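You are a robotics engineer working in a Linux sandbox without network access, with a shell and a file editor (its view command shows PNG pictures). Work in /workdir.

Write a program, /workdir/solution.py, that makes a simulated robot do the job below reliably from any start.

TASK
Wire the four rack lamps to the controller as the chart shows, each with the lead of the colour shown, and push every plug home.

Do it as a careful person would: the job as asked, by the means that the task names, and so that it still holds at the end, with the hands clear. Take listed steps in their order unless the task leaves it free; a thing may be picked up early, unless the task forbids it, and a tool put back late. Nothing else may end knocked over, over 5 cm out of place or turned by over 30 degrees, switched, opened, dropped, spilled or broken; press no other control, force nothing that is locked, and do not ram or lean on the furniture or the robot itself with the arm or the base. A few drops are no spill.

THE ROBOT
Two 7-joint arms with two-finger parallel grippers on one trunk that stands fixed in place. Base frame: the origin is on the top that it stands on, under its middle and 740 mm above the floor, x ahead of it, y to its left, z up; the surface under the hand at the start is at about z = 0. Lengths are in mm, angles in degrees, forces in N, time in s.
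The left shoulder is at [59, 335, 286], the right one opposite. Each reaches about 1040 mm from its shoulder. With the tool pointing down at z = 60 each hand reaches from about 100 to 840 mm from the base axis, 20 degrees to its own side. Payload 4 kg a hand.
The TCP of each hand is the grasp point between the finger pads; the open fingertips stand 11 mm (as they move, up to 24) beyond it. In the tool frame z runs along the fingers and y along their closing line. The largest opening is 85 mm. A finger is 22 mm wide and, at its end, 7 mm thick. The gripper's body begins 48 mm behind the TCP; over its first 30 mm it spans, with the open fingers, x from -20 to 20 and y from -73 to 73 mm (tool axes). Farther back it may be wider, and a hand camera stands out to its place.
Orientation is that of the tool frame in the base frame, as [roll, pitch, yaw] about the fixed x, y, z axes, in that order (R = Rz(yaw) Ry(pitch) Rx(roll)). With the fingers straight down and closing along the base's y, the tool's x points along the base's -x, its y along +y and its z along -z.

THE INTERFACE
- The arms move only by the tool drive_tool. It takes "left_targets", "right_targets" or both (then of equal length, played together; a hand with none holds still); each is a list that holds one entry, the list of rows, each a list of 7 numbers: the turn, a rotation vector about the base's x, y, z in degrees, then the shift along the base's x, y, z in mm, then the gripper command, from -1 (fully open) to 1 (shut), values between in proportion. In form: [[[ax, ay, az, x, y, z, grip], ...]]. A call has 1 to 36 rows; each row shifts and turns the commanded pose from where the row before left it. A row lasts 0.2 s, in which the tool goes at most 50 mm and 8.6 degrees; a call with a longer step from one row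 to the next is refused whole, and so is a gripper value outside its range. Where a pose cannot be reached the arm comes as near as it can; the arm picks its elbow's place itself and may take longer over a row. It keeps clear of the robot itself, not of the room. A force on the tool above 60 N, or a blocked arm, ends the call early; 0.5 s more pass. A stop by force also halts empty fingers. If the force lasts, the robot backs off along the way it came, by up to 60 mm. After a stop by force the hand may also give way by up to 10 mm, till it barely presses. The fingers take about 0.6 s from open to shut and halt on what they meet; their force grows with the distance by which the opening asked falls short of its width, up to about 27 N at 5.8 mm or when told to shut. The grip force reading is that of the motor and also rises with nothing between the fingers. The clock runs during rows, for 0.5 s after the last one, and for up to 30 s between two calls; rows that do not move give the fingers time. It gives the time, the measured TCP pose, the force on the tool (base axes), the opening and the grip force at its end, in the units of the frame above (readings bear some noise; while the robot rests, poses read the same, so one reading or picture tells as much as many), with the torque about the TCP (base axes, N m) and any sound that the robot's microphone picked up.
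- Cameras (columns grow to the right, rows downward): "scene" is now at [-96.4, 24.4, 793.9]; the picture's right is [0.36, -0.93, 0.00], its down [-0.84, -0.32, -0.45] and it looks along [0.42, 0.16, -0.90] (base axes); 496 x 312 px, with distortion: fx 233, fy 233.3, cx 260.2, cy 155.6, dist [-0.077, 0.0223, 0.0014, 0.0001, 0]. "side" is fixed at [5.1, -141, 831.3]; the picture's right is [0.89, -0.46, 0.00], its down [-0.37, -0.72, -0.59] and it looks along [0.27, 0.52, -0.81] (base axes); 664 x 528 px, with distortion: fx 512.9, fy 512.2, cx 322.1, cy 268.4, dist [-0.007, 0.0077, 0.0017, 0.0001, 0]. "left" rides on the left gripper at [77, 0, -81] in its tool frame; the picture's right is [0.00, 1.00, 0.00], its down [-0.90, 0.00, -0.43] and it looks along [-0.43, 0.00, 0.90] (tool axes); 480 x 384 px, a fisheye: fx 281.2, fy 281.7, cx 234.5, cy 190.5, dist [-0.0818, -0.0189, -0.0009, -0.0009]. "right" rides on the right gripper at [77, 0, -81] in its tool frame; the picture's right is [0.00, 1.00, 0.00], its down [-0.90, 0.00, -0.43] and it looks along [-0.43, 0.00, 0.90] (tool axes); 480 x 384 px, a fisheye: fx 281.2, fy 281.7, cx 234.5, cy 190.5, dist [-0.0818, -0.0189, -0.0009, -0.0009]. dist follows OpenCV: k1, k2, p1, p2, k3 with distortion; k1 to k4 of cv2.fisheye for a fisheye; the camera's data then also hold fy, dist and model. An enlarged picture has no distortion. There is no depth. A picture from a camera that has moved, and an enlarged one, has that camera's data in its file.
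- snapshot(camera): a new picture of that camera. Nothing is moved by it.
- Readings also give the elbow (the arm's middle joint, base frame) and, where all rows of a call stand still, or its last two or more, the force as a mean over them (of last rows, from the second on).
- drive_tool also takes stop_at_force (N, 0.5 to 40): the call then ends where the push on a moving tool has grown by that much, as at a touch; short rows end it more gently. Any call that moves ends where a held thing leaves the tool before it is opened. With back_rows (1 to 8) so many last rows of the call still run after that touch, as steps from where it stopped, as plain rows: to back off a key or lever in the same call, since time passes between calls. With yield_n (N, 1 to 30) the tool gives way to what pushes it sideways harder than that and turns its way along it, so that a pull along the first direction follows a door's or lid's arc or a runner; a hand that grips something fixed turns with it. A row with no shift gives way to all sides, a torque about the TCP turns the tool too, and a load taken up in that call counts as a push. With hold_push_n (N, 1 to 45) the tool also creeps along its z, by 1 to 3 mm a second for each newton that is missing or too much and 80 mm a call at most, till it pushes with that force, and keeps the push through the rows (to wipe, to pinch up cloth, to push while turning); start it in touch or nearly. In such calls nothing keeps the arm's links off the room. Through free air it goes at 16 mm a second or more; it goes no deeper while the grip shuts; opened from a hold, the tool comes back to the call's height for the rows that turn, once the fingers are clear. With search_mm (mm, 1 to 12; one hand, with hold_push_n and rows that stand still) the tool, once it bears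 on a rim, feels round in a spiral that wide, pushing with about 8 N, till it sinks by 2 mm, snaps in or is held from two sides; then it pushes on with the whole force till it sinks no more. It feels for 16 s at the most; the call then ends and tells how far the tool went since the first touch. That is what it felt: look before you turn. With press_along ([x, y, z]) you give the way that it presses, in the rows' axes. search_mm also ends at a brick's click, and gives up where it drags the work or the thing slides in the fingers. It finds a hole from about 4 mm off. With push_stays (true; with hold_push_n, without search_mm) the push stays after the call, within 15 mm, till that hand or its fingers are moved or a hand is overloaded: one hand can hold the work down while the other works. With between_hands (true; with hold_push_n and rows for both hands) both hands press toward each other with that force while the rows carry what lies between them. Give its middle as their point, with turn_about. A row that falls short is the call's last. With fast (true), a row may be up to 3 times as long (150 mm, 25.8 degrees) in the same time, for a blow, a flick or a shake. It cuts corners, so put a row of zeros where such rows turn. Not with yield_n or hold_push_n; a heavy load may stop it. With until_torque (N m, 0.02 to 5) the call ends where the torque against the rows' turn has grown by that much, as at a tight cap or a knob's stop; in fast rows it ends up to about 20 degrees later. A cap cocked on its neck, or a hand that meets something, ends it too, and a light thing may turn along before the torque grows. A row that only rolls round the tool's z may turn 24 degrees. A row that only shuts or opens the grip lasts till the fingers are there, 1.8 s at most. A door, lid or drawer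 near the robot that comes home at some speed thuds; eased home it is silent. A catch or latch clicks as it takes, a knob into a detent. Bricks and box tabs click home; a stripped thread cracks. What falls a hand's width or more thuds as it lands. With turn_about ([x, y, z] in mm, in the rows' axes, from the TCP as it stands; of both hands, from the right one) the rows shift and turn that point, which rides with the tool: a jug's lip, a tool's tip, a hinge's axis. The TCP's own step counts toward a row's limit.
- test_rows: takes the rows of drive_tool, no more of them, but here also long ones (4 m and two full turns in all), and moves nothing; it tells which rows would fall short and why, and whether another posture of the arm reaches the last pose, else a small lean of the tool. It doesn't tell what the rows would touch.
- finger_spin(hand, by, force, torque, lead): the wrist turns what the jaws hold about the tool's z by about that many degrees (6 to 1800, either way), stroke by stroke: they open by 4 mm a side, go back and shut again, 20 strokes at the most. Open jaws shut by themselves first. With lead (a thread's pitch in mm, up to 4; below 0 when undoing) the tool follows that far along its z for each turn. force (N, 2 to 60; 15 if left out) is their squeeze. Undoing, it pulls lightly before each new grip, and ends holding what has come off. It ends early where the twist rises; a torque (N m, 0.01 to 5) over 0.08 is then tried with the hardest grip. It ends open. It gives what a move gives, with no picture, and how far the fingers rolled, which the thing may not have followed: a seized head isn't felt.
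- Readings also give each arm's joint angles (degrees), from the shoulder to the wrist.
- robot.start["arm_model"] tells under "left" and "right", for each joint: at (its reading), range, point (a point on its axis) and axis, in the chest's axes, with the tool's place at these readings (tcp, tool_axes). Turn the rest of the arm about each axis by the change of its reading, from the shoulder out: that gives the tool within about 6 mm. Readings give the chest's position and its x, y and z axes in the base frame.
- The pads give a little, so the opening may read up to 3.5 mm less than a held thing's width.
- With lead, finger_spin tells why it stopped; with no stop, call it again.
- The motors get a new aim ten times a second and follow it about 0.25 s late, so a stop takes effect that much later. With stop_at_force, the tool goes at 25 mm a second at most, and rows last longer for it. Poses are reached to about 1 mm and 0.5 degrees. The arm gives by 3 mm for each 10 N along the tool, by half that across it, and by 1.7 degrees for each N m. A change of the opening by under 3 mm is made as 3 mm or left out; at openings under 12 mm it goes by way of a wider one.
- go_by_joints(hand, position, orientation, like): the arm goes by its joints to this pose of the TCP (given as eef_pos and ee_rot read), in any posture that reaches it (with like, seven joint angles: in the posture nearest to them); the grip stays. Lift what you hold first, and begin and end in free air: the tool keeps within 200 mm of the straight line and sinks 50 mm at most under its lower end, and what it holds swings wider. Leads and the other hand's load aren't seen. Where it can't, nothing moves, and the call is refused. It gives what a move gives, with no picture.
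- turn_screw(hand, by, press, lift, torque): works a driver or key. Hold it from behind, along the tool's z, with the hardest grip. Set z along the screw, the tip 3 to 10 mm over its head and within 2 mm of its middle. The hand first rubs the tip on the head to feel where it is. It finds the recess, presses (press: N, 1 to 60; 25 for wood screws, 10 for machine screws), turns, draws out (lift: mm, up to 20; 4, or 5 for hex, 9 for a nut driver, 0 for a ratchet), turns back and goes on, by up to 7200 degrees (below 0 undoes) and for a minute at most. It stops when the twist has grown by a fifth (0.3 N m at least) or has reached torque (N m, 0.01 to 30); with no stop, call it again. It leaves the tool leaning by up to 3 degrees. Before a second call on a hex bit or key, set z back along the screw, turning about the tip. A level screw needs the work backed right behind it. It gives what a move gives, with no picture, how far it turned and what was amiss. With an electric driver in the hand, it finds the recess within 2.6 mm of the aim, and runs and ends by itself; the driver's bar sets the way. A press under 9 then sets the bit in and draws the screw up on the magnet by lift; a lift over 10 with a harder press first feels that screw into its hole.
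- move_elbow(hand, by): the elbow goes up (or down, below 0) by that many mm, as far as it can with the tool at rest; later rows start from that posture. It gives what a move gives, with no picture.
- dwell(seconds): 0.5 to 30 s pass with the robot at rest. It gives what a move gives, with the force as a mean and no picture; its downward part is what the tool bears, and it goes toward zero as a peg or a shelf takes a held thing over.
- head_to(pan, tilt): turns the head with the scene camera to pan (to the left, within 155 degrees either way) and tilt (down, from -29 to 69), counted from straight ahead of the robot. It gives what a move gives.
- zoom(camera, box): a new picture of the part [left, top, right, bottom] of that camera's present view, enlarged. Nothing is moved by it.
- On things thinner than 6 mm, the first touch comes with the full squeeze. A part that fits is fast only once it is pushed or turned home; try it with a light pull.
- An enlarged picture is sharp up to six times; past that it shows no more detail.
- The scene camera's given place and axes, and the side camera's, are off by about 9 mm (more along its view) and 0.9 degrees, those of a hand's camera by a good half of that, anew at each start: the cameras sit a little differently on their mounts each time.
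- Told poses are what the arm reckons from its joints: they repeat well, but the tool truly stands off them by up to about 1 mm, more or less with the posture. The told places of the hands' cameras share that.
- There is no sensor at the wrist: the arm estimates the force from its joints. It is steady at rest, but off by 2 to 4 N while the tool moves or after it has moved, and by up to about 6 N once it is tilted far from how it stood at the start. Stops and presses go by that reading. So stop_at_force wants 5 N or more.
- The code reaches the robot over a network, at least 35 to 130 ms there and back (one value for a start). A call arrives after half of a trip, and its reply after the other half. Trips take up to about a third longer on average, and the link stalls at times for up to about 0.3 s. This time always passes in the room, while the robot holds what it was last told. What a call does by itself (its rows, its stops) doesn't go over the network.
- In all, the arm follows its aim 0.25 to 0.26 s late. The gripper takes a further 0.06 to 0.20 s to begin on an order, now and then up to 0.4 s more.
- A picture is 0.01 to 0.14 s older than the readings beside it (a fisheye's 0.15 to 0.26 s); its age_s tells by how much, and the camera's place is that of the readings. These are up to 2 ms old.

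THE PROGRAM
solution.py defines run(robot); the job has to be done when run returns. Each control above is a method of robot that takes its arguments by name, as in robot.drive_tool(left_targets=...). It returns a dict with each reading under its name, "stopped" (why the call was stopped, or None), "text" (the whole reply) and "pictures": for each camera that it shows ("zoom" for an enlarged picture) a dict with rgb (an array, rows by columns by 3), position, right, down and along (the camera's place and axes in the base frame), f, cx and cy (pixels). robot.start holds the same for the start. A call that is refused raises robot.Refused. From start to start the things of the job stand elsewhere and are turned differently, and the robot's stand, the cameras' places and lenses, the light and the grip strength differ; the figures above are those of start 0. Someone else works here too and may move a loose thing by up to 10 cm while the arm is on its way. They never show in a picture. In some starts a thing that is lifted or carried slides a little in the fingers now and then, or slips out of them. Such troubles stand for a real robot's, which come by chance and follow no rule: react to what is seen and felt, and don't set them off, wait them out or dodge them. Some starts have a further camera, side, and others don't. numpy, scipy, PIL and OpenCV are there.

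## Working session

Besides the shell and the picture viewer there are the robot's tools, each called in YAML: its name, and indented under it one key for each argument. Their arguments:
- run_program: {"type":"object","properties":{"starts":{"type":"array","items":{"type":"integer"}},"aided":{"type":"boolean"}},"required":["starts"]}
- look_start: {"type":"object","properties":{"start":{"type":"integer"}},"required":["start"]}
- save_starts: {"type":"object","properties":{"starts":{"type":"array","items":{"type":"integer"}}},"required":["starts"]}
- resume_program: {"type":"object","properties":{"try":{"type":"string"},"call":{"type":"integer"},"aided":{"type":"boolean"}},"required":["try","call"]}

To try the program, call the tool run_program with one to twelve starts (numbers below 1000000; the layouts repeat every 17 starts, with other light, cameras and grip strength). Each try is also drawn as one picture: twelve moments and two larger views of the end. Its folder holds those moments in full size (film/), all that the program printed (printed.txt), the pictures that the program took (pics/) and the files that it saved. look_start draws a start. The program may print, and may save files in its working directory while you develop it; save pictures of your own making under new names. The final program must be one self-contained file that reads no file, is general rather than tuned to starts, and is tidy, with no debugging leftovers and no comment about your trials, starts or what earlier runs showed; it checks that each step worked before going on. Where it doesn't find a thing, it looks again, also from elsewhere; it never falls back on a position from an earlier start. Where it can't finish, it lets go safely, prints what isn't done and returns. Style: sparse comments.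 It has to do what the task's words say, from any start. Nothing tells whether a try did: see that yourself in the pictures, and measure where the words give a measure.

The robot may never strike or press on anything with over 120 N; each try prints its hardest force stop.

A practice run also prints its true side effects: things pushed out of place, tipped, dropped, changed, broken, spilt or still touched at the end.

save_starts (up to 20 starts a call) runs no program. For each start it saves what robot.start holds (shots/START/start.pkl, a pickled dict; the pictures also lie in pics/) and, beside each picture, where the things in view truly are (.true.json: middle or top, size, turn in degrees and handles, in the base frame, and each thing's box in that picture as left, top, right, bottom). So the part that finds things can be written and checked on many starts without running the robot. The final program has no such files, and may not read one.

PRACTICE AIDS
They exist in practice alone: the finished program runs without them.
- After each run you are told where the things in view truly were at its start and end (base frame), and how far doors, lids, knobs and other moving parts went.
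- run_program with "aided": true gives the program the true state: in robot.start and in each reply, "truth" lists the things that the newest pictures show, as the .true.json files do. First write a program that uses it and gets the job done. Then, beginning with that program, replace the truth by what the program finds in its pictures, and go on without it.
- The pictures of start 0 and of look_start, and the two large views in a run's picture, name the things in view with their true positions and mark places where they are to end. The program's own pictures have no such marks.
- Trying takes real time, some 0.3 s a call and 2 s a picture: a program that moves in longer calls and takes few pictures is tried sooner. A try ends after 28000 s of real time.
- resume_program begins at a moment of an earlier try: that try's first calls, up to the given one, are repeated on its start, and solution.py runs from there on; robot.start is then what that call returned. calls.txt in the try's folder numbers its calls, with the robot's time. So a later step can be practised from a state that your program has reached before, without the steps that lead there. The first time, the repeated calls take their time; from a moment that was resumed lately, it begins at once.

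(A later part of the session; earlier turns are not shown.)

```bash
cd /workdir && cat src/e_survey.py src/f_grasp.py
```

```text
# ---------------------------------------------------------------- survey

@dataclass(eq=False)
class Box:
    """A lamp or the controller; its frame lies between its sockets."""
    name: str
    pose: Pose
    count: int
    measured: bool = False


@dataclass(eq=False)
class Socket:
    box: Box
    index: int
    colour: str = ""
    number: np.ndarray = None
    plugged: bool = False

    @property
    def framed(self):
        return self.box.count > 1

    @property
    def pose(self):
        return self.box.pose.shifted(self.box.pose.R[:, 1] * PORT_PITCH * ((self.box.count - 1) / 2 - self.index))

    @property
    def home(self):
        """The pose of a plug that is pushed home."""
        return self.plug_at(NOSE[0])

    def plug_at(self, depth):
        return self.pose.ahead(depth - TIP)

    def __str__(self):
        return f"port {self.index + 1} from the left" if self.framed else self.box.name


class Station:
    """The robot and the row of boxes: finds the sockets, calibrates the cameras on them and reads the chart."""

    # Heading, tilt, and how far the TCP stands back from a box, aside and above it.
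    LOOKS = [(0, 10, 70, 0, 130), (0, 8, 40, 0, 75), (45, 5, 55, 0, 90), (20, 30, 40, 0, 60), (-25, 5, 45, 0, 85),
             (0, 8, 40, 50, 90), (0, 8, 40, -50, 90)]

    def __init__(self, robot):
        self.link, self.room = Link(robot), Room()
        self.head = Head(self.link)
        self.arms = [Arm(self.link, self.room, side) for side in ("left", "right")]
        self.boxes, self.sockets, self.sightings = [], [], []
        self.bench = {}
        self.working = list(self.arms)

    def use(self, arm=None):
        """Parks every other arm."""
        for other in self.working:
            if other is not arm:
                other.park()
        self.working = [arm] if arm else []

    def face_bench(self):
        self.head.turn_to(0.7 * heading_of([450, self.room.middle]), 58)

    def survey(self):
        self.find_row()
        for arm in self.arms:
            self.measure_side(arm)
        for box, arm in itertools.product(self.boxes, self.arms):
            if not box.measured:
                self.inspect(arm, box, self.LOOKS[:3])
        if not all(box.measured for box in self.boxes):
            raise Trouble("not every socket was found")
        self.sightings = [(arm, picture, s, centre_socket(View(picture, arm.mount_error), s.pose, pixel))
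                          for arm, picture, s, pixel in self.sightings]
        self.adjust()
        self.fill_room(0.0)
        self.use()
        self.calibrate_head()
        self.assign_colours()

    def find_row(self):
        domes = find_domes(self.head.view)
        for pan, tilt in ((10, 56), (30, 56), (-15, 56), (10, 42)):
            if len(domes) != 4:
                self.use()
                self.head.turn_to(pan, tilt)
                domes = find_domes(self.head.view)
        if len(domes) != 4:
            raise Trouble("the four lamps were not found")
        domes = np.array(sorted(domes, key=lambda p: -p[1]))
        R = axes(heading_of(domes[0] - domes[3]) - 90)
        faces = [Pose(p - R[:, 0] * LAMP_WIDTH / 2, R).at_height(SOCKET_HEIGHT) for p in domes]
        self.boxes = [Box(f"lamp {k + 1} from the left", face, 1) for k, face in enumerate(faces)]
        self.boxes.insert(2, Box("the controller", Pose((faces[1].p + faces[2].p) / 2, R), 4))
        self.sockets = [Socket(box, k) for box in self.boxes for k in range(box.count)]
        self.fill_room(20.0)

    def fill_room(self, doubt):
        room, row = self.room, self.boxes[2].pose.at_height(0)
        room.front, room.middle, room.left_bound = row.p[0] - doubt, row.p[1], max(550, self.boxes[0].pose.p[1] + 235)
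        room.boxes = [(Pose(np.zeros(3), np.eye(3)), np.array([36.0, 36.0, 900.0]))]
        for box in self.boxes:
            width = LAMP_WIDTH if box.count == 1 else CONTROLLER_WIDTH
            middle = box.pose.at_height(0).ahead(LAMP_WIDTH / 2)
            room.boxes.append((middle, np.array([LAMP_WIDTH / 2, width / 2, BOX_HEIGHT]) + doubt))
            if box.count == 1:
                room.boxes.append((middle, np.array([21.0, 21.0, DOME_HEIGHT + 25]) + doubt))
        beyond = self.boxes[-1].pose.at_height(0).shifted(row.R[:, 1] * -290)
        room.boxes.append((beyond, np.array([300.0, 200.0, 70.0])))

    def viewpoint(self, arm, box, look):
        heading, tilt, back, aside, up = look
        heading = box.pose.heading + (heading if arm.side == "left" else -heading)
        return Pose(box.pose.p + axes(heading) @ [-back, aside, up], hand_axes(heading, tilt))

    def measure_side(self, arm):
        """Calibrates the arm's camera on the innermost box that it reaches, and measures the boxes beyond."""
        calibrated = False
        for box in self.boxes[2::-1] if arm.side == "left" else self.boxes[2:]:
            if calibrated:
                self.inspect(arm, box, self.LOOKS[:1]) and self.inspect(arm, box, self.LOOKS[1:2])
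            elif arm.spans([self.viewpoint(arm, box, look) for look in self.LOOKS[:4]]):
                calibrated = self.inspect(arm, box, self.LOOKS[:5] if box.count > 1 else self.LOOKS) >= 4

    def inspect(self, arm, box, looks):
        """Sights a box's sockets from several places. Tells how many of the looks found them."""
        sockets, good = [s for s in self.sockets if s.box is box], 0
        for look in looks:
            target = self.viewpoint(arm, box, look)
            if arm.least_cost([target]) > NO_WAY / 2:
                continue
            self.use(arm)
            if np.linalg.norm(arm.aim.p - target.p) > 150 or arm.way_cost([target]) > 8:
                arm.travel([target])
            else:
                arm.go(target, rest=2)
            rough = not (box.measured and arm.mount_error.any())
            half = np.array([0, PORT_PITCH * (box.count - 1) / 2 + 30 + 25 * rough, 45 + 15 * rough])
            view = arm.look(box_corners(box.pose, half))
            if rough:
                places = discover_sockets(view, box.pose, box.count > 1, box.count, half[1])
                pixels = [] if places is None else view.project(places)
            else:
                pixels = [sight_socket(view, s.pose, s.framed, (16, 22)) for s in sockets]
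            seen = [(arm, view.picture, s, pixel) for s, pixel in zip(sockets, pixels) if pixel is not None]
            if seen:
                self.sightings += seen
                box.measured, good = True, good + 1
                self.adjust()
        return good

    def adjust(self):
        """Fits the boxes' places and the errors of both hand cameras to all sightings."""
        views = [View(picture) for _, picture, _, _ in self.sightings]
        guesses = np.array([box.pose.p[:2] for box in self.boxes])

        def misses(x):
            for arm, error in zip(self.arms, x[:12].reshape(2, 6)):
                arm.mount_error = error
            for box, place in zip(self.boxes, x[14:].reshape(-1, 2)):
                box.pose = Pose(np.r_[place, x[12]], axes(x[13]))
            known = [box.pose.p for box in self.boxes if box.measured]
            off_line = (known - np.mean(known, axis=0)) @ axes(x[13])[:, 0]
            parts = [x[:12] / np.tile([4, 4, 9, 0.6, 0.6, 0.6], 2), [(x[12] - SOCKET_HEIGHT) / 0.3, x[13] / 5],
                     (x[14:] - guesses.ravel()) / 100, off_line]
            for view, (arm, _, socket, pixel) in zip(views, self.sightings):
                view.correct(arm.mount_error)
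                depth = view.pose.to_local(socket.pose.p)[2]
                parts.append((view.project(socket.pose.p) - pixel) * depth / view.focal / 0.3)
            return np.concatenate(parts)

        start = np.r_[*(arm.mount_error for arm in self.arms), SOCKET_HEIGHT, self.boxes[2].pose.heading, guesses.ravel()]
        rough = optimize.least_squares(misses, start, max_nfev=5).x
        misses(optimize.least_squares(misses, rough, loss="soft_l1", f_scale=3.0, max_nfev=10).x)

    def calibrate_head(self):
        """Corrects the scene camera by the lamps' domes, whose places are now known."""
        self.face_bench()
        lamps = [box.pose for box in self.boxes if box.count == 1]
        domes = np.array([lamp.to_world([LAMP_WIDTH / 2, 0, DOME_HEIGHT - SOCKET_HEIGHT]) for lamp in lamps])
        view = self.head.look(np.vstack([domes + [0, 0, 60], domes - [250, 0, DOME_HEIGHT]]), 15)
        self.bench["head"] = bench_colour(view)
        found = np.reshape(find_domes(view), (-1, 3))
        distance = np.linalg.norm(found[:, None] - domes, axis=2)
        good = distance.min(axis=1) < 60
        if good.sum() < 3:
            raise Trouble("the lamps are hidden from the head camera")
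        pixels, places = view.project(found[good]), domes[distance.argmin(axis=1)[good]]

        def misses(error):
            view.correct(error)
            return np.r_[error / [7, 7, 14, 0.9, 0.9, 0.9], (view.at_height(pixels, DOME_HEIGHT) - places).ravel()]

        self.head.mount_error = optimize.least_squares(misses, np.zeros(6)).x

    def assign_colours(self):
        """Reads the chart and matches its numbers with those over the sockets."""
        groups = [[s for s in self.sockets if s.framed == framed] for framed in (True, False)]
        for socket in self.sockets:
            views = [View(picture, arm.mount_error) for arm, picture, s, _ in self.sightings if s is socket]
            glyphs = [g for g in (read_number(view, socket.pose, socket.framed) for view in views) if g is not None]
            socket.number = unit(np.median(glyphs, axis=0)) if glyphs else None
        behind = self.boxes[2].pose.at_height(140).ahead(200)
        for pan, tilt in ((None, None), (0, 45), (20, 40), (-20, 40)):
            if pan is not None:
                self.head.turn_to(heading_of(behind.p) + pan, tilt)
            wide = self.head.look(box_corners(behind, [110, 340, 140]))
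            bars = find_bars(wide, self.bench["head"])
            if len(bars) < len(COLOURS):
                continue
            ends = np.vstack([(bar - bar.mean(axis=0)) * 3.3 + bar.mean(axis=0) for bar in bars.values()])
            close = self.head.look(wide.pose.p + 900 * wide.rays(ends), 8)
            for rows in filter(None, (read_chart(view, self.bench["head"]) for view in (close, wide))):
                orders = [pair_up([words[k] for words in rows.values()], [s.number for s in group])
                          for k, group in enumerate(groups)]
                if all(orders):
                    for group, order in zip(groups, orders):
                        for colour, k in zip(rows, order):
                            group[k].colour = colour
                    return self.face_bench() if pan is not None else None
        raise Trouble("the chart could not be read")
# ---------------------------------------------------------------- grasps

# Where a plug can be gripped: how far ahead of the body's middle, its width there, and the cost.
GRIP_PLACES = [(-5, BODY[1], 0.0), (-9, BODY[1], 0.3), (0, BODY[1], 0.5), (-13, BODY[1], 1.5),
               (8, BODY[1], 1.5), (-18, BODY[1], 2.5), (17, BODY[1], 2.5), (27, NOSE[1], 3.0)]
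OPENINGS = (31, 24, 20, 16)
ATTITUDES = [(tilt, lean, hand_axes(0, tilt, lean))
             for tilt in (12, 6, 22, 32, -5, -20) for lean in (0, -7, 7, -14, 14, -21, 21)]
FINGERTIP = 24.2
DEEPEST = 27.5


@dataclass
class Grasp:
    hand: Pose
    held: Pose  # the pose in the hand of the plug, or of the cord where it is pinched
    width: float
    opening: float
    cost: float
    behind: float = 0.0
    pluggable: bool = False

    @property
    def approach(self):
        """Where the hand looks from, where it lines up, and where it grips."""
        near = self.hand.shifted(-self.hand.R[:, 2] * 32)
        return [near.shifted(33 * UP), near, self.hand]

    def upright_at(self, pose):
        """The hand, fingers straight down, that has the held thing at this place and heading."""
        R = hand_axes(pose.heading - heading_of(FINGERS_DOWN @ self.held.R[:, 0]))
        return Pose(pose.p - R @ self.held.p, R)


def plug_in_hand(along, tilt, depth):
    R = hand_axes(0, tilt)
    return Pose(np.array([along, 0, 0]) - R[:, 2] * depth, R).inverse()


def patch(xs, ys, z=0.0):
    return np.array([(x, y, z) for x in xs for y in ys], float)


def tip_drop(R, opening):
    """How far the lowest corner of the fingertips lies under the TCP."""
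    return FINGERTIP * -R[2, 2] + 11 * abs(R[2, 0]) + (opening / 2 + 7) * abs(R[2, 1])


def swept(frame, width, opening):
    """Points on the bench that the fingers come down on, or close over."""
    beside = np.arange(width / 2 + 2, opening / 2 + 7.6, 1.0)
    return frame.to_world(patch(np.arange(-12, 12.1, 1.5), np.r_[beside, -beside])) * [1, 1, 0] + 4 * UP


def fits(room, grasp, boxes):
    """Whether the open hand gets to the grasp clear of the room and of the boxes."""
    points = np.vstack([grasp.hand.shifted(-grasp.hand.R[:, 2] * back).to_world(hand_outline(grasp.opening))
                        for back in (0, 10, 22, 40)])
    return all(box_distance(points, *box).min() > 1 for box in boxes) and room.clearance(points) > 2.5


def crossings(plug, sight):
    """Where along the plug other leads' cords run over it."""
    others = np.max([share for colour, share in sight.shares.items() if colour != plug.colour], axis=0)
    along = np.arange(-TAIL, TIP, 1.0)
    top = plug.pose.to_world(patch(along, np.arange(-3, 3.1, 1.5), 8)).reshape(len(along), -1, 3)
    return along[(sight.read(others, top) > 0.3).mean(axis=1) > 0.3]


def body_grasps(room, plug, sight, boxes, pluggable_only):
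    """Ways to take a plug by its sides, the best first."""
    clutter = sight.leads * ~(silhouette(sight.view, plug.pose, 2.0) & (sight.shares[plug.colour] > 0.1))
    crossed, options = crossings(plug, sight), []
    for (along, width, awkward), opening in itertools.product(GRIP_PLACES, OPENINGS):
        pluggable = -15 < along <= 0 and not np.any(crossed > along)
        if np.any(np.abs(crossed - along) < 12) or opening < width + 4 or pluggable_only and not pluggable:
            continue
        middle = plug.pose.ahead(along)
        tips = middle.to_world(patch((-10, 0, 10), np.outer((-1, 1), opening / 2 + np.array([0, 7])).ravel(), -1))
        if room.clearance(tips, boxes) < 0.5:
            continue
        cords = min((sight.read(clutter, swept(middle, width, opening)) > 0.3).mean() / 0.04, 1.0)
        for (tilt, lean, attitude), floor in itertools.product(ATTITUDES, (1.5, 5.2)):
            R = plug.pose.R @ attitude
            depth = max(18.5, (floor - 0.08 * abs(lean) + tip_drop(R, opening) - middle.p[2]) / -R[2, 2])
            cost = awkward + ((31 - opening) / 9) ** 2 + abs(tilt - 12) / 8 + (lean / 10) ** 2
            cost += max(depth - 21, 0) ** 2 / 8 + cords * (2 if floor > 5 else 14)
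            if depth < DEEPEST - 0.5 - (BODY[1] - width):
                hand = Pose(middle.p - R[:, 2] * depth, R)
                options.append((cost, along, tilt, lean, depth, hand, width, opening, pluggable))
    taken = set()
    for cost, along, tilt, lean, depth, hand, width, opening, pluggable in sorted(options, key=lambda o: o[0]):
        kind = (tilt, lean, 0 if pluggable else along)
        if kind not in taken:
            grasp = Grasp(hand, plug_in_hand(along, tilt, depth), width, opening, cost, 0.0, pluggable)
            if fits(room, grasp, boxes):
                taken.add(kind)
                yield grasp


def pinches(room, sight, frame, behind, boxes):
    """The best way to pinch a cord at a frame, for either heading of the hand."""
    width = 2 * CORD_RADIUS + (1.5 if behind < TAIL + 15 else 0)
    costs = {opening: 2 + behind / 30 + (20 - opening) / 6 + 100 * (sight.read(sight.leads, swept(frame, width, opening)) > 0.3).mean()
             for opening in (20, 11)}
    for backwards in (0, 180):
        options = []
        for (opening, cost), lean, tilt in itertools.product(costs.items(), (0, -9, 9), (0, 15)):
            R = hand_axes(frame.heading + backwards, tilt, lean)
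            hand = Pose(frame.p - R[:, 2] * (tip_drop(R, 6) - frame.p[2]) / -R[2, 2], R)
            options.append(Grasp(hand, hand.inverse() @ frame, width, opening, cost + tilt / 15 + abs(lean) / 4, behind))
        yield from itertools.islice((g for g in sorted(options, key=lambda g: g.cost) if fits(room, g, boxes)), 1)
```

```bash
cd /workdir && cat src/g_job.py
```

```text
# ---------------------------------------------------------------- the bench

@dataclass
class Plan:
    """An arm takes a plug or its cord through the goals: into a socket, or to a better place."""
    cost: float
    arm: Arm
    grasp: Grasp
    goals: list
    socket: Socket = None


class Planner(Station):
    """Finds the loose plugs and decides what to do with them."""

    def __init__(self, robot):
        super().__init__(robot)
        self.plugs, self.sights = [], []
        self.tried, self.ghosts = [], []
        self.setbacks = collections.Counter()

    def open_sockets(self, colour):
        return sorted((s for s in self.sockets if s.colour == colour and not s.plugged), key=lambda s: not s.framed)

    def sight(self, arm, points):
        if arm.side not in self.bench:
            self.bench[arm.side] = bench_colour(next(View(picture) for a, picture, _, _ in self.sightings if a is arm))
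        return Sight(arm.look(points), self.bench[arm.side])

    def add_sight(self, sight):
        for socket in self.sockets:
            if socket.plugged:
                sight.hide(socket.colour, socket.home)
        self.sights.append(sight)

    def best_sight(self, points):
        return next((s for s in self.sights[::-1] if s.view.sees(points).all()), self.sights[0])

    def obstacles(self, near, but=None):
        """Boxes round the plugs near a place, and round the cords that stand out from the sockets."""
        boxes = [box for p in self.plugs if p is not but and p.score for box in p.boxes()]
        boxes += [(s.home.ahead(-20), np.array([34.0, 8.5, 8.0])) for s in self.sockets if s.plugged]
        return [box for box in boxes if np.linalg.norm(box[0].p - near) < 130]

    # ---- finding

    def find_plugs(self):
        """Looks for the loose plugs. Tells whether all of them show clearly."""
        room = self.room
        self.sights, self.plugs = [], []
        view = self.head.top_view((room.front - 400, room.middle - 480), (room.front + 60, room.middle + 480))
        self.add_sight(Sight(view, self.bench["head"]))
        for colour in filter(self.open_sockets, COLOURS):
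            found = [p for p in self.sights[0].plugs(colour) if room.clearance(p.pose.p[None]) > 0
                     and (p.score > 0.75 or all(np.linalg.norm(p.pose.p - ghost) > 12 for ghost in self.ghosts))]
            self.plugs += found[:len(self.open_sockets(colour))]
        log("PLUGS", [(p.colour[0], *desc(p.pose)[[0, 1, 3]].round().astype(int).tolist(), round(p.score, 2)) for p in self.plugs])  #D
        return sum(p.score > 0.7 for p in self.plugs) == sum(not s.plugged for s in self.sockets)

    def hidden_plug(self, colour):
        """The place where a lead's cord leads out of sight, after a look with the head turned."""
        self.head.turn_to(0.7 * heading_of([450, self.room.middle]) + (-1) ** self.setbacks[colour] * 20, 66)
        self.find_plugs()
        self.face_bench()
        ends = [p for p in self.plugs if p.colour == colour]
        if not ends:
            taken = [s.home.p for s in self.sockets if s.colour == colour and s.plugged]
            ends = [Plug(colour, end.ahead(TAIL), 0.0) for end in self.sights[0].cord_ends(colour, self.setbacks[colour])]
            ends.sort(key=lambda end: -sum(np.linalg.norm(end.pose.p - place) for place in taken))
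        if not ends:
            raise Trouble(f"the {colour} lead is not to be seen")
        return ends[0]

    def look_closer(self, arm, plug, grasp):
        """Looks at what is to be gripped with the hand's camera, and corrects the poses of the plugs there."""
        sight = self.sight(arm, box_corners(Pose((grasp.hand @ grasp.held).p, arm.aim.R), [55, 55, 0]))
        self.add_sight(sight)
        for other in sorted({plug, *self.plugs}, key=lambda p: p is not plug):
            if sight.view.sees(box_corners(other.pose, [TAIL, 10, 0])).all():
                pose = sight.locate(other, 9, 24) or other is plug and sight.locate(other, 22, 180)
                if pose and (other is plug or np.linalg.norm(pose.p - plug.pose.p) > 11):
                    other.pose, other.score = pose, 1.0
                elif other is plug and plug.score:
                    self.ghosts.append(plug.pose.p)
                    plug.score = 0.0
        self.plugs = [p for p in self.plugs if p is plug or np.linalg.norm(p.pose.p - plug.pose.p) > 11]

    # ---- choosing

    def next_lead(self):
        """A lead that is begun comes first; then one that lies on top, can be gripped, and lies far back."""
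        finished = [colour for colour in COLOURS if not self.open_sockets(colour)]

        def urgency(colour):
            plugs = [p for p in self.plugs if p.colour == colour]
            return (self.setbacks[colour] // 4, len(self.open_sockets(colour)), self.sights[0].pieces(colour, finished) > 1,
                    not any(self.side_grasps(p, True, 1) for p in plugs), -max((p.pose.p[0] for p in plugs), default=0))

        return min(filter(self.open_sockets, COLOURS), key=urgency)

    def side_grasps(self, plug, pluggable_only, count):
        sight = self.best_sight(box_corners(plug.pose, [TAIL, 20, 0]))
        grasps = body_grasps(self.room, plug, sight, self.obstacles(plug.pose.p, plug), pluggable_only)
        return list(itertools.islice(grasps, count if plug.score else 0))

    def cord_grasps(self, plug):
        start = Pose(plug.pose.ahead(-TAIL).p, axes(plug.pose.heading))
        frames = self.best_sight(box_corners(start.ahead(-10), [14, 10, 0])).follow_cord(plug.colour, start, 19)
        frames += self.sights[0].follow_cord(plug.colour, frames[-1], 320)[1:]
        grasps = []
        for k, frame in list(enumerate(frames))[2::2]:
            sight = self.best_sight(box_corners(frame, [16, 20, 0]))
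            frame, seen = sight.centre_on_cord(plug.colour, frame, 3.0 if sight is self.sights[0] else 8.0)
            if seen > 0.45:
                grasps += pinches(self.room, sight, frame, TAIL + k * CORD_STEP, self.obstacles(frame.p))
        return grasps

    def doubt(self, grasp):
        """The cost of a grasp, raised where a like one has been tried already."""
        distances = np.linalg.norm(np.reshape(self.tried, (-1, 3)) - (grasp.hand @ grasp.held).p, axis=1)
        return grasp.cost + 6 * np.exp(-(distances / 18) ** 2).sum()

    def way_in(self, socket):
        return [socket.plug_at(-35).at_height(CARRY_HEIGHT), socket.plug_at(-14), socket.home]

    def carry_way(self, grasp, goals):
        """The hand's way from a grasp: out, up, across to the held thing's first goal, and through the others."""
        out = grasp.hand.shifted(-grasp.hand.R[:, 2] * 18)
        thing = out @ grasp.held
        lifted = Pose(np.array([min(thing.p[0], self.room.front - 62), thing.p[1], goals[0].p[2]]), thing.R)
        return [out, grasp.upright_at(lifted), grasp.upright_at(goals[0])] + [g @ grasp.held.inverse() for g in goals[1:]]

    def is_clear(self, way, opening=15):
        points = [pose.to_world(hand_outline(opening)) for pose in between(way[0], way[1:], 25.0, 15.0)]
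        return self.room.clearance(np.vstack(points)) > 2.5

    def can_go_on(self, arm, way):
        """The cost of the way from where the arm now hovers, if it is near."""
        near = arm.is_at(way[0], 70, 45) and self.is_clear([arm.aim, way[0]], arm.opening)
        return arm.way_cost(way) if near else NO_WAY

    def choose(self, options, limit):
        """The option that costs least, with the arm's strain counted in."""
        best, tests = None, 0
        for plan in sorted(options, key=lambda option: option.cost):
            if plan.cost > limit - 1 or tests > 40:
                break
            way = plan.grasp.approach + self.carry_way(plan.grasp, plan.goals)
            if plan.arm.spans(way) and self.is_clear(way[3:]):
                tests += 1
                strain = self.can_go_on(plan.arm, way)
                if strain > 8:
                    strain = min(strain, plan.arm.least_cost(way) + 2)
                if plan.cost + strain < limit:
                    plan.cost = limit = plan.cost + strain
                    best = plan
        return best

    def effort(self, arm, grasp):
        """The cost of a grasp for an arm; one that hovers there already is preferred."""
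        if arm.is_at(grasp.approach[0], 16, 16):
            return self.doubt(grasp)
        return self.doubt(grasp) + (1.5 if arm in self.working else 2.5)

    def plan_plugging(self, plugs):
        grasps = [(plug, grasp) for plug in plugs for grasp in self.side_grasps(plug, True, 20)]
        for socket in self.open_sockets(plugs[0].colour):
            options = [Plan(self.effort(arm, grasp) + (self.room.front - plug.pose.p[0]) / 40 * (len(plugs) > 1),
                            arm, grasp, self.way_in(socket), socket) for plug, grasp in grasps for arm in self.arms]
            plan = self.choose(options, 34)
            if plan:
                return next(plug for plug, grasp in grasps if grasp is plan.grasp), plan
        return None

    def plan_moving(self, plugs):
        options = []
        for plug, arm in itertools.product(plugs, self.arms):
            if arm is self.arms[0]:
                grasps = self.side_grasps(plug, False, 40) + self.cord_grasps(plug)
            within = sorted((g for g in grasps if arm.spans(g.approach)), key=lambda g: self.effort(arm, g))
            options += [(plug, Plan(self.effort(arm, grasp) + cost, arm, grasp, goals))
                        for grasp in within[:24] for cost, goals in self.destinations(arm, plug, grasp)]
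        plan = self.choose([plan for _, plan in options], 90)
        return next((option for option in options if option[1] is plan), None)

    def destinations(self, arm, plug, grasp, count=2):
        """Goals that leave the plug in the open and within reach of a hand that can plug it in, with their costs."""
        room, start, top = self.room, grasp.hand @ grasp.held, self.sights[0]
        places = patch(np.arange(150, room.front - 94, 16.0), room.middle + np.arange(-330, 331, 16.0), BODY[2] / 2)
        if grasp.behind > STIFF_LENGTH:
            headings = heading_of(plug.pose.p - places)
        else:
            headings = np.repeat(start.heading + np.arange(-80, 81, 40), len(places))
            places = np.tile(places, (5, 1))
        ways, distance = direction(headings), np.linalg.norm(places - plug.pose.p, axis=1)
        ends = places - ways * grasp.behind
        crowding = top.read(top.crowding(plug.colour), places[:, None] + ways[:, None] * np.array([[-25], [0], [20]]))
        cost = distance / 70 + 45 * crowding.mean(axis=1) + np.abs(wrap(headings - start.heading)) / 35
        for other in self.plugs:
            if other is not plug and other.colour == plug.colour:
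                cost += 6 * np.exp(-(np.linalg.norm(places - other.pose.p, axis=1) / 80) ** 2)
        for spot in self.tried:
            cost += 3 * np.exp(-(np.linalg.norm(places - spot, axis=1) / 40) ** 2)
        wrists = places - 55 * ways + 325 * UP
        good = (distance > 55) & (ends[:, 0] > 120) & (ends[:, 0] < room.front - 70) & arm.reaches(ends + 335 * UP)
        good &= np.any([a.reaches(wrists) & a.reaches(places + 335 * UP) for a in self.plugging_arms(plug.colour)], axis=0)
        for socket in self.sockets:
            if socket.colour == plug.colour and socket.plugged:
                good &= np.linalg.norm(ends - socket.home.p, axis=1) < 450 - grasp.behind
        found = []
        while good.any() and len(found) < count:
            k = np.argmin(np.where(good, cost, np.inf))
            good &= np.linalg.norm(places - places[k], axis=1) > 70
            end = Pose(ends[k], axes(headings[k])).at_height(min(start.p[2], BODY[2] / 2) + 2)
            found.append((cost[k], [end.at_height(28 if grasp.behind > STIFF_LENGTH else 60), end]))
        return found

    def plugging_arms(self, colour):
        held = plug_in_hand(-5, 6, 20).inverse()
        return [arm for arm in self.arms if any(arm.spans([s.home @ held]) for s in self.open_sockets(colour))] or self.arms

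    def plan(self, plugs):
        """Which of a lead's plugs to take, and how: into a socket if that can be done, else into the open."""
        choice = self.plan_plugging(plugs) or self.plan_moving(plugs)
        if not choice:
            raise Trouble(f"the {plugs[0].colour} lead cannot be taken anywhere")
        log("PLAN", choice[0].colour, choice[1].socket or "move", choice[1].arm.side, "cost %.1f %.1f" % (choice[1].cost, choice[1].grasp.cost), "behind", choice[1].grasp.behind, "held", choice[1].grasp.held.p.round(), "open", choice[1].grasp.opening, desc(choice[1].grasp.hand).round(), "" if choice[1].socket else desc(choice[1].goals[-1].ahead(choice[1].grasp.behind))[[0, 1, 3]].round())  #D
        return choice


# ---------------------------------------------------------------- the job

class Job(Planner):
    def wire(self):
        for _ in range(60):
            try:
                if all(s.plugged for s in self.sockets):
                    self.check_all()
                    if all(s.plugged for s in self.sockets):
                        return
                self.work_on_next_lead()
            except Trouble as trouble:
                print(f"Trying again: {trouble}.")
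                self.let_go()

    def work_on_next_lead(self):
        clear = self.find_plugs()
        colour = self.next_lead()
        plugs = [p for p in self.plugs if p.colour == colour]
        choice = clear and self.plan_plugging(plugs)
        if not choice and self.working:
            self.use()
            self.find_plugs()
            colour = self.next_lead()
            plugs = [p for p in self.plugs if p.colour == colour]
        self.setbacks[colour] += 1
        log("LEAD", colour, self.setbacks[colour])  #D
        plug, plan = self.approach(*(choice or self.plan(plugs or [self.hidden_plug(colour)])))
        self.tried.append((plan.grasp.hand @ plan.grasp.held).p)
        self.grip(plan.arm, plan.grasp)
        way = self.carry_way(plan.grasp, plan.goals)
        if not plan.socket:
            self.carry(plan.arm, way[:-1])
            return self.lay_down(plan.arm, way[-1])
        self.carry(plan.arm, way[:-1])
        try:
            self.plug_in(plan.arm, plan.socket, plan.grasp.held)
        except Trouble:
            self.set_aside(plan.arm, plug, plan.grasp)
            raise
        self.setbacks[colour], self.tried = 0, []
        self.check(plan.arm, plan.socket)
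        plan.arm.rise()

    # ---- taking and moving

    def approach(self, plug, plan):
        """Hovers over the grasp and plans anew from a close look, till the plan holds."""
        for _ in range(5):
            arm, way = plan.arm, plan.grasp.approach + self.carry_way(plan.grasp, plan.goals)
            self.use(arm)
            arm.opening = plan.grasp.opening
            if self.can_go_on(arm, way) < 12:
                arm.go(way[0], rest=2)
            else:
                arm.travel(way)
            was_seen = plug.score
            self.look_closer(arm, plug, plan.grasp)
            if was_seen and not plug.score and self.setbacks[plug.colour] % 3:
                raise Trouble(f"the {plug.colour} plug is not where it was")
            plug, plan = self.plan([plug])
            way = plan.grasp.approach + self.carry_way(plan.grasp, plan.goals)
            if plan.arm is arm and arm.is_at(way[0], 16, 16) and self.can_go_on(arm, way) < 30:
                return plug, plan
        self.tried.append((plan.grasp.hand @ plan.grasp.held).p)
        raise Trouble(f"no grasp of the {plug.colour} lead stands up to a close look")

    def grip(self, arm, grasp):
        """Goes down and shuts the fingers, and notes where the thing then is between them."""
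        thing = grasp.hand @ grasp.held
        arm.opening = grasp.opening
        arm.settle(grasp.approach[1])
        if not arm.move(grasp.hand, step=4, stop_at_force=9):
            arm.move(arm.aim.shifted(-arm.aim.R[:, 2] * 1.5))
        if arm.pose.to_local(thing.p)[2] > DEEPEST + 1:
            raise Trouble("the fingers met something on their way down")
        arm.set_gap(0)
        log("  grip gap", arm.gap, self.link.state[arm.side + "_finger_force"], (arm.pose.to_local(thing.p) - grasp.held.p).round(1))  #D
        if not max(grasp.width - 4, 0.7) < arm.gap < grasp.width + 2.3:
            arm.set_gap(max(grasp.opening, arm.gap + 4))
            raise Trouble("the fingers did not close on what they should")
        grasp.held = Pose(arm.pose.to_local(thing.p) * [1, 0, 1], grasp.held.R)

    def carry(self, arm, targets):
        """Moves what the hand holds, and stops if the lead pulls back."""
        poses = between(arm.aim, targets, 8.0, 7.0)
        for _ in range(3):
            done = arm.play(poses, stop_at_force=10)
            if arm.gap < 0.7:
                raise Trouble("the lead slipped out of the fingers")
            if done:
                return
            reached = int(np.argmin([np.linalg.norm(pose.p - arm.aim.p) for pose in poses]))
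            if reached < 3:
                break
            poses = poses[reached:]
        raise Trouble("the lead caught on something")

    def lay_down(self, arm, target):
        arm.move(target, step=5.0, stop_at_force=8)
        arm.set_gap(max(arm.gap + 11, 20))
        arm.rise()

    def set_aside(self, arm, plug, grasp):
        """Lays down a plug that did not go in, where it can be gripped afresh."""
        if arm.opening == 0 and arm.move(arm.aim.shifted(-35 * self.boxes[2].pose.R[:, 0]), step=5.0, stop_at_force=25):
            grasp.hand = arm.aim
            plug.pose = arm.aim @ grasp.held
            for _, goals in self.destinations(arm, plug, grasp, 4):
                way = self.carry_way(grasp, [goals[0].at_height(CARRY_HEIGHT), goals[1]])
                if arm.way_cost(way) < NO_WAY / 2:
                    self.carry(arm, way[:-1])
                    return self.lay_down(arm, way[-1])

    def let_go(self):
        """Lays down whatever a hand holds and lifts the hand clear."""
        for arm in self.working:
            with contextlib.suppress(Trouble):
                if arm.opening == 0 and arm.gap > 0.7:
                    place = np.array([min(arm.aim.p[0], self.room.front - 90), arm.aim.p[1], arm.aim.p[2]])
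                    if arm.move(Pose(place, arm.aim.R), stop_at_force=10):
                        arm.move(arm.aim.at_height(tip_drop(arm.aim.R, 26) + 4), stop_at_force=8)
                if arm.opening == 0:
                    arm.set_gap(26)
                arm.rise()

    # ---- plugging in

    def plug_in(self, arm, socket, gripped):
        for aside in (0, 2, -2):
            held, mouth = self.line_up(arm, socket, gripped)
            if self.push_home(arm, mouth.shifted(aside * UP), held):
                arm.set_gap(31)
                socket.plugged = True
                return arm.go(arm.aim.shifted(-arm.aim.R[:, 2] * 40), rest=2)
        raise Trouble(f"the {socket.colour} plug does not go into {socket}")

    def line_up(self, arm, socket, gripped):
        """Brings the held plug before the socket and looks. Gives its pose in the hand and the mouth's pose."""
        arm.go(socket.plug_at(-11) @ gripped.inverse(), step=4.0, rest=2)
        expected = arm.pose @ gripped
        sight = self.sight(arm, np.vstack([box_corners(expected, [36, 14, 10]), box_corners(socket.pose, [0, 16, 14])]))
        pose, support = fit_plug(sight.view, sight.shares[socket.colour], expected, [2, 0.8, 1.3, 0.05, 3, 0.3], gripped=True)
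        slide = expected.inverse() @ pose
        log("  held", desc(slide), round(support, 2), "gap", arm.gap)  #D
        mouth, pixel = socket.pose, sight_socket(sight.view, socket.pose, socket.framed, (3, 3))
        if pixel is not None:
            ray = sight.view.rays(pixel)
            mouth = Pose(sight.view.pose.p + ray * ((mouth.p - sight.view.pose.p) @ ray), mouth.R)
        log("  mouth", pixel is not None, (mouth.p - socket.pose.p).round(2))  #D
        held = gripped @ slide
        home = mouth.ahead(NOSE[0] - TIP) @ held.inverse()
        if (support < 0.55 or np.linalg.norm(slide.p) > 5 or abs(slide.pitch) > 10
                or self.room.clearance(home.to_world(hand_outline(15))) < 0.5):
            raise Trouble(f"the {socket.colour} plug has slid in the fingers")
        return held, mouth

    def push_home(self, arm, mouth, held):
        """Works the plug in with a gentle wiggle, giving way to side forces. Tells whether it went home."""
        def hand_at(depth, aside=(0, 0), rock=(0, 0)):
            return (mouth @ Pose(np.r_[depth - 3, aside], axes(*rock))).ahead(3 - TIP) @ held.inverse()

        arm.settle(hand_at(-3))
        rest, heard = arm.force, len(self.link.heard)
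        asked, aside, stalls, depth, snapped = 3.0, np.zeros(2), 0, -3.0, False
        circle = np.array([(1, 0), (0, 1), (-1, 0), (0, -1), (0, 0)])
        while stalls < 6 and asked < 38 and not snapped:
            shake = 1.5 + 0.4 * stalls if depth < 4 else 0.7
            rock = np.array([1.5 + 0.3 * stalls, 3.0 + 1.2 * stalls]) * (depth > 4)
            arm.play([hand_at(asked, aside + shake * c, rock * c) for c in circle for _ in range(1 + (stalls > 0))])
            if arm.gap < 0.7:
                raise Trouble("the plug slipped out of the fingers")
            force = (arm.force - rest) @ mouth.R
            depth = mouth.to_local((arm.pose @ held).ahead(TIP).p)[0]
            snapped = any("snap" in sound for sound in self.link.heard[heard:])
            wanted = 8 if depth < 2.5 else 19 + 1.5 * stalls
            stalls += -force[0] > wanted - 3
            asked += np.clip((wanted + force[0]) / 1.4, -4, 4)
            aside = np.clip(aside + 0.3 * force[1:], -5, 5)
            log("    push", round(depth, 1), force.round(0), stalls, snapped)  #D
        arm.move(hand_at(depth + 2, aside / 2), step=4.0)
        return snapped or depth > NOSE[0] - 0.5

    def check(self, arm, socket):
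        """Looks whether a socket's plug sits right against the face, and plugs it in afresh if it does not."""
        for again in (True, True, False):
            sight = self.sight(arm, box_corners(socket.home, [36, 20, 15]))
            fits_found = [fit_plug(sight.view, sight.shares[socket.colour], socket.home, [8, 0.7, 0.3, 1, 1.2, 2], socket.plug_at(depth))
                          for depth in (NOSE[0], 8.0, 3.0)]
            pose, support = max(fits_found, key=lambda fit: fit[1])
            short = -socket.home.to_local(pose.p)[0]
            log("  check", socket, desc(socket.home.inverse() @ pose), round(support, 2))  #D
            socket.plugged = support > 0.35 and short < 1.6
            if socket.plugged or support <= 0.35 or not again:
                return
            held = plug_in_hand(-7, 8, 20)
            grasp = Grasp(socket.home.ahead(-short) @ held.inverse(), held, BODY[1], 31, 0.0)
            self.grip(arm, grasp)
            self.plug_in(arm, socket, grasp.held)

    def check_all(self):
        """Looks at every plug once more, as later work may have pulled at it."""
        held = plug_in_hand(-7, 8, 60)
        for socket in sorted(self.sockets, key=lambda s: s.pose.p[1]):
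            way = [socket.home @ held.inverse(), socket.plug_at(-11) @ plug_in_hand(-7, 8, 20).inverse()]
            arm = min(self.arms, key=lambda a: a.least_cost(way) + (0 if a in self.working else 5))
            self.use(arm)
            arm.opening = 31
            arm.travel(way)
            self.check(arm, socket)

    def finish(self):
        self.let_go()
        with contextlib.suppress(Trouble):
            self.use()
        for socket in self.sockets:
            if not socket.plugged:
                print(f"Not done: no {socket.colour or 'matching'} plug is home in {socket}.")


def run(robot):
    job = Job(robot)
    try:
        job.survey()
        log("SURVEY", [(s.colour[0], *s.pose.p.round(1).tolist()) for s in job.sockets], [a.mount_error.round(1) for a in job.arms])  #D
        job.wire()
    except Trouble as trouble:
        print(f"The job is not done: {trouble}.")
    job.finish()
```

```bash
cd /workdir && cat src/z_dev.py lib.py dv.py lg.sh t8.py tr.py t13.py pu.py; ls runs shots
```

```text
# ---- DEV
import pickle as _pk, time as _tm, os as _os
np.set_printoptions(precision=2, suppress=True, linewidth=250)
def desc(p): return np.r_[p.p, Rotation.from_matrix(p.R).as_euler('ZYX', degrees=True)].round(1)
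def log(*a):
    with open('log.txt', 'a') as f: print(*a, file=f)
_print = print
def print(*a, **k):
    if 'file' not in k: return log('>>>', *a)
    _print(*a, **k)
_call = Link.call
_LOG = []
def _dev_call(self, name, **a):
    t = _tm.time()
    try:
        r = _call(self, name, **a)
    except Exception as e:
        log('      REFUSED', name, str(e)[:200]); raise
    n = len(_LOG) + 1
    _LOG.append(name)
    if name in ('drive_tool', 'go_by_joints'):
        h = a.get('hand') or ('left' if 'left_targets' in a else 'right')
        extra = [l[:130] for l in r['text'].split('\n') if not l.startswith(('left_', 'right_', 'chest', 'head', 'clock')) and 'allow a turn' not in l]
        log('      #%d %s %s t=%.0f' % (n, name[:2], h[0], r['clock']), r[h + '_eef_pos'], [round(v) for v in r[h + '_ee_rot']], 'F', r[h + '_force'], 'g', r[h + '_finger_gap'], 'q', [round(v) for v in r[h + '_joint angles']], ('!! ' + str(extra)) if extra else '')
    elif r.get('pictures'):
        for c, p in r['pictures'].items():
            with open('p%03d.pkl' % n, 'wb') as f:
                q = dict(p); q['rgb'] = cv2.imencode('.png', p['rgb'][..., ::-1])[1]
                J = _JOB[0]
                err = {'scene': J.head.mount_error, **{x.side: x.mount_error for x in J.arms}}[a.get('camera', 'scene')]
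                _pk.dump(dict(picture=q, camera=a.get('camera'), truth=r.get('truth'), err=err, bench=J.bench, state={k: v for k, v in self.state.items() if k not in ('pictures', 'text', 'truth')}), f)
        log('      #%d %s %s' % (n, name, a.get('camera')), p['rgb'].shape[:2], round(p['f']))
    return r
Link.call = _dev_call
_JOB = []
_init = Job.__init__
def _dev_init(self, robot):
    _JOB.append(self); _init(self, robot)
Job.__init__ = _dev_init
import glob,sys
exec(''.join(open(f).read() for f in sorted(glob.glob('/workdir/src/[a-w]_*.py'))))
from dv import *
def draw(view,pose,col=(255,0,255),img=None,k=2):
    im=cv2.resize(view.rgb,None,fx=k,fy=k,interpolation=cv2.INTER_CUBIC) if img is None else img
    pts,_,_=outline(view,pose)
    for u in (view.project(pose.to_world(pts))+.5)*k-.5: cv2.circle(im,tuple(np.round(u*16).astype(int)),16,col,-1,cv2.LINE_AA,4)
    N=plug_parts()['nose']
    for u in (view.project(pose.to_world(N))+.5)*k-.5: cv2.circle(im,tuple(np.round(u*16).astype(int)),32,(0,255,255),-1,cv2.LINE_AA,4)
    return im
def desc(p): return np.r_[p.p,Rotation.from_matrix(p.R).as_euler('ZYX',degrees=True)].round(2)
import pickle,glob,cv2,numpy as np
np.set_printoptions(precision=2,suppress=True,linewidth=200)
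def load(f):
    d=pickle.load(open(f,'rb')); d['picture']['rgb']=np.ascontiguousarray(cv2.imdecode(d['picture']['rgb'],1)[...,::-1]); d['file']=f; return d
def loadrun(r): return [load(f) for f in sorted(glob.glob(f'runs/{r}/p[0-9]*.pkl'))]
def show(ims,cols=3,size=None,out='v/m.png'):
    from mont import mont
    mont([np.ascontiguousarray(i[...,::-1]) if i.ndim==3 else np.dstack([i]*3) for i in ims],out,cols,size)
#!/bin/bash
# lg.sh run  -> high-level log
sed 's/array//g; s/np.float64//g; s/ from the left//g; s/  */ /g' runs/$1/log.txt | grep -v -E "^ #[0-9]+ (dr|go|zoom|snap|head)[^!]*$" | cut -c1-${2:-220}
import lib
from lib import *
import time
lib.log=print; lib.desc=desc
from tr import start
YC={0:305,3:55,4:105,8:5,12:5,13:5}
ERR={0:[ 4.13,1,-3.14,-0.36,0.63,-0.8],3:[1.86,0.04,5.01,0,.12,-.05],4:[2.47,-3.35,4.93,.98,.05,.24],8:[1.28,-5.12,-6.66,1.32,-.38,.75],12:[2.22,-1.36,3.67,.32,.56,.23],13:[3.08,-2.34,-18.17,.64,.38,-1.52]}
class Stop(Exception): pass
for s in YC:
    D=loadrun(f'007_start{s}'); yc=YC[s]
    class R: Refused=Exception
    R.start=start(s); J=Job(R); J.find_row()
    for b,y in zip(J.boxes,(325,200,0,-205,-330)): b.pose=Pose(np.array([420.5,yc+y,45]),np.eye(3))
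    J.fill_room(0.); J.bench['head']=bench_colour(View(D[2]['picture']))
    for k,c in zip(J.sockets,'blue red red yellow blue green yellow green'.split()): k.colour=c
    J.head.look=lambda pts,m=0: View(D[3 if np.mean(pts,0)[1]>yc+50 else 4 if np.mean(pts,0)[1]<yc-50 else 2]['picture'],np.array(ERR[s]))
    def use(a): raise Stop
    J.use=use
    print('=====',s); t=time.time(); J.find_plugs(); print(time.time()-t)
    for c in COLOURS:
        t=time.time(); K=J.plugs; J.plugs=[p for p in K if p.colour==c]
        try: J.work_on_next_lead()
        except Stop: pass
        except Trouble as e: print('TROUBLE',e)
        J.plugs=K; print('   time',round(time.time()-t,1))
import json,glob,pickle
def truth(i):
    out={}
    for f in glob.glob(f'shots/{i}/pics/*.true.json'):
        for t in json.load(open(f))['things']:
            out[(t['name'],tuple(t['centre']))]=t
    return list(out.values())
def start(i): return pickle.load(open(f'shots/{i}/start.pkl','rb'))
from lib import *
import re
def tops(run,every=1):
    """orthographic top views from each find_plugs"""
    out=[]; z=[]; lines=open(f'runs/{run}/log.txt').read().split('\n')
    for i,l in enumerate(lines):
        m=re.match(r'\s+#(\d+) zoom scene',l)
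        if m: z.append(int(m[1]))
        if l.startswith('PLUGS'): out.append((z[-3:],lines[i+1][:12]))
    return out
def ortho(run,ns,yc=None,res=1.5):
    ds=[load(f'runs/{run}/p{n:03d}.pkl') for n in ns]; vs=[View(d['picture'],d['err']) for d in ds]
    yc=vs[1].at_height(vs[1].size/2,0)[1] if yc is None else yc
    x,y=np.meshgrid(np.arange(470,40,-res),np.arange(yc+560,yc-560,-res),indexing='ij')
    P=np.dstack([x,y,np.full(x.shape,4.)]); im=np.zeros(x.shape+(3,),np.uint8)
    for v in (vs[0],vs[2],vs[1]):
        m=v.sees(P,1); im[m]=v.sample(v.rgb,P)[m]
    return im
if __name__=='__main__':
    run=sys.argv[1]; T=tops(run); ks=[int(k) for k in sys.argv[2].split(',')] if len(sys.argv)>2 else range(min(len(T),12))
    ims=[]
    for k in ks:
        if k>=len(T): continue
        im=ortho(run,T[k][0]); cv2.putText(im,f'{k} #{T[k][0][0]} {T[k][1]}',(5,15),0,.55,(255,255,255),1); ims.append(im)
    print(len(T)); show(ims,2 if len(ims)<=8 else 3)
import sys,re
for run in sys.argv[1:]:
    out=''
    for l in open(f'runs/{run}/log.txt'):
        if l.startswith('  held'): h=re.sub(' +',' ',l[7:].split(']')[0])+']'
        if l.startswith('PLUG IN'): print(l.split('[')[0])
        if l.startswith('TRIAL'): out=l.strip()[6:]+' '+h+' '
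        if l.startswith('    push'):
            a=re.findall(r'-?[\d.]+',l); out+=f' {a[0]}:{-float(a[1]):.0f}'
        if l.startswith(('RESULT','>>>')): print(out,l.strip()); out=''
runs:
002_start0
003_start7
004_start7
005_start7
006_start7
007_start0
007_start12
007_start13
007_start3
007_start4
007_start8
008_start12
008_start3
008_start4
008_start8
009_start12
009_start8
010_start12
010_start4
011_start8

shots:
0
1
10
11
12
13
14
15
16
2
3
4
5
6
7
8
9
```

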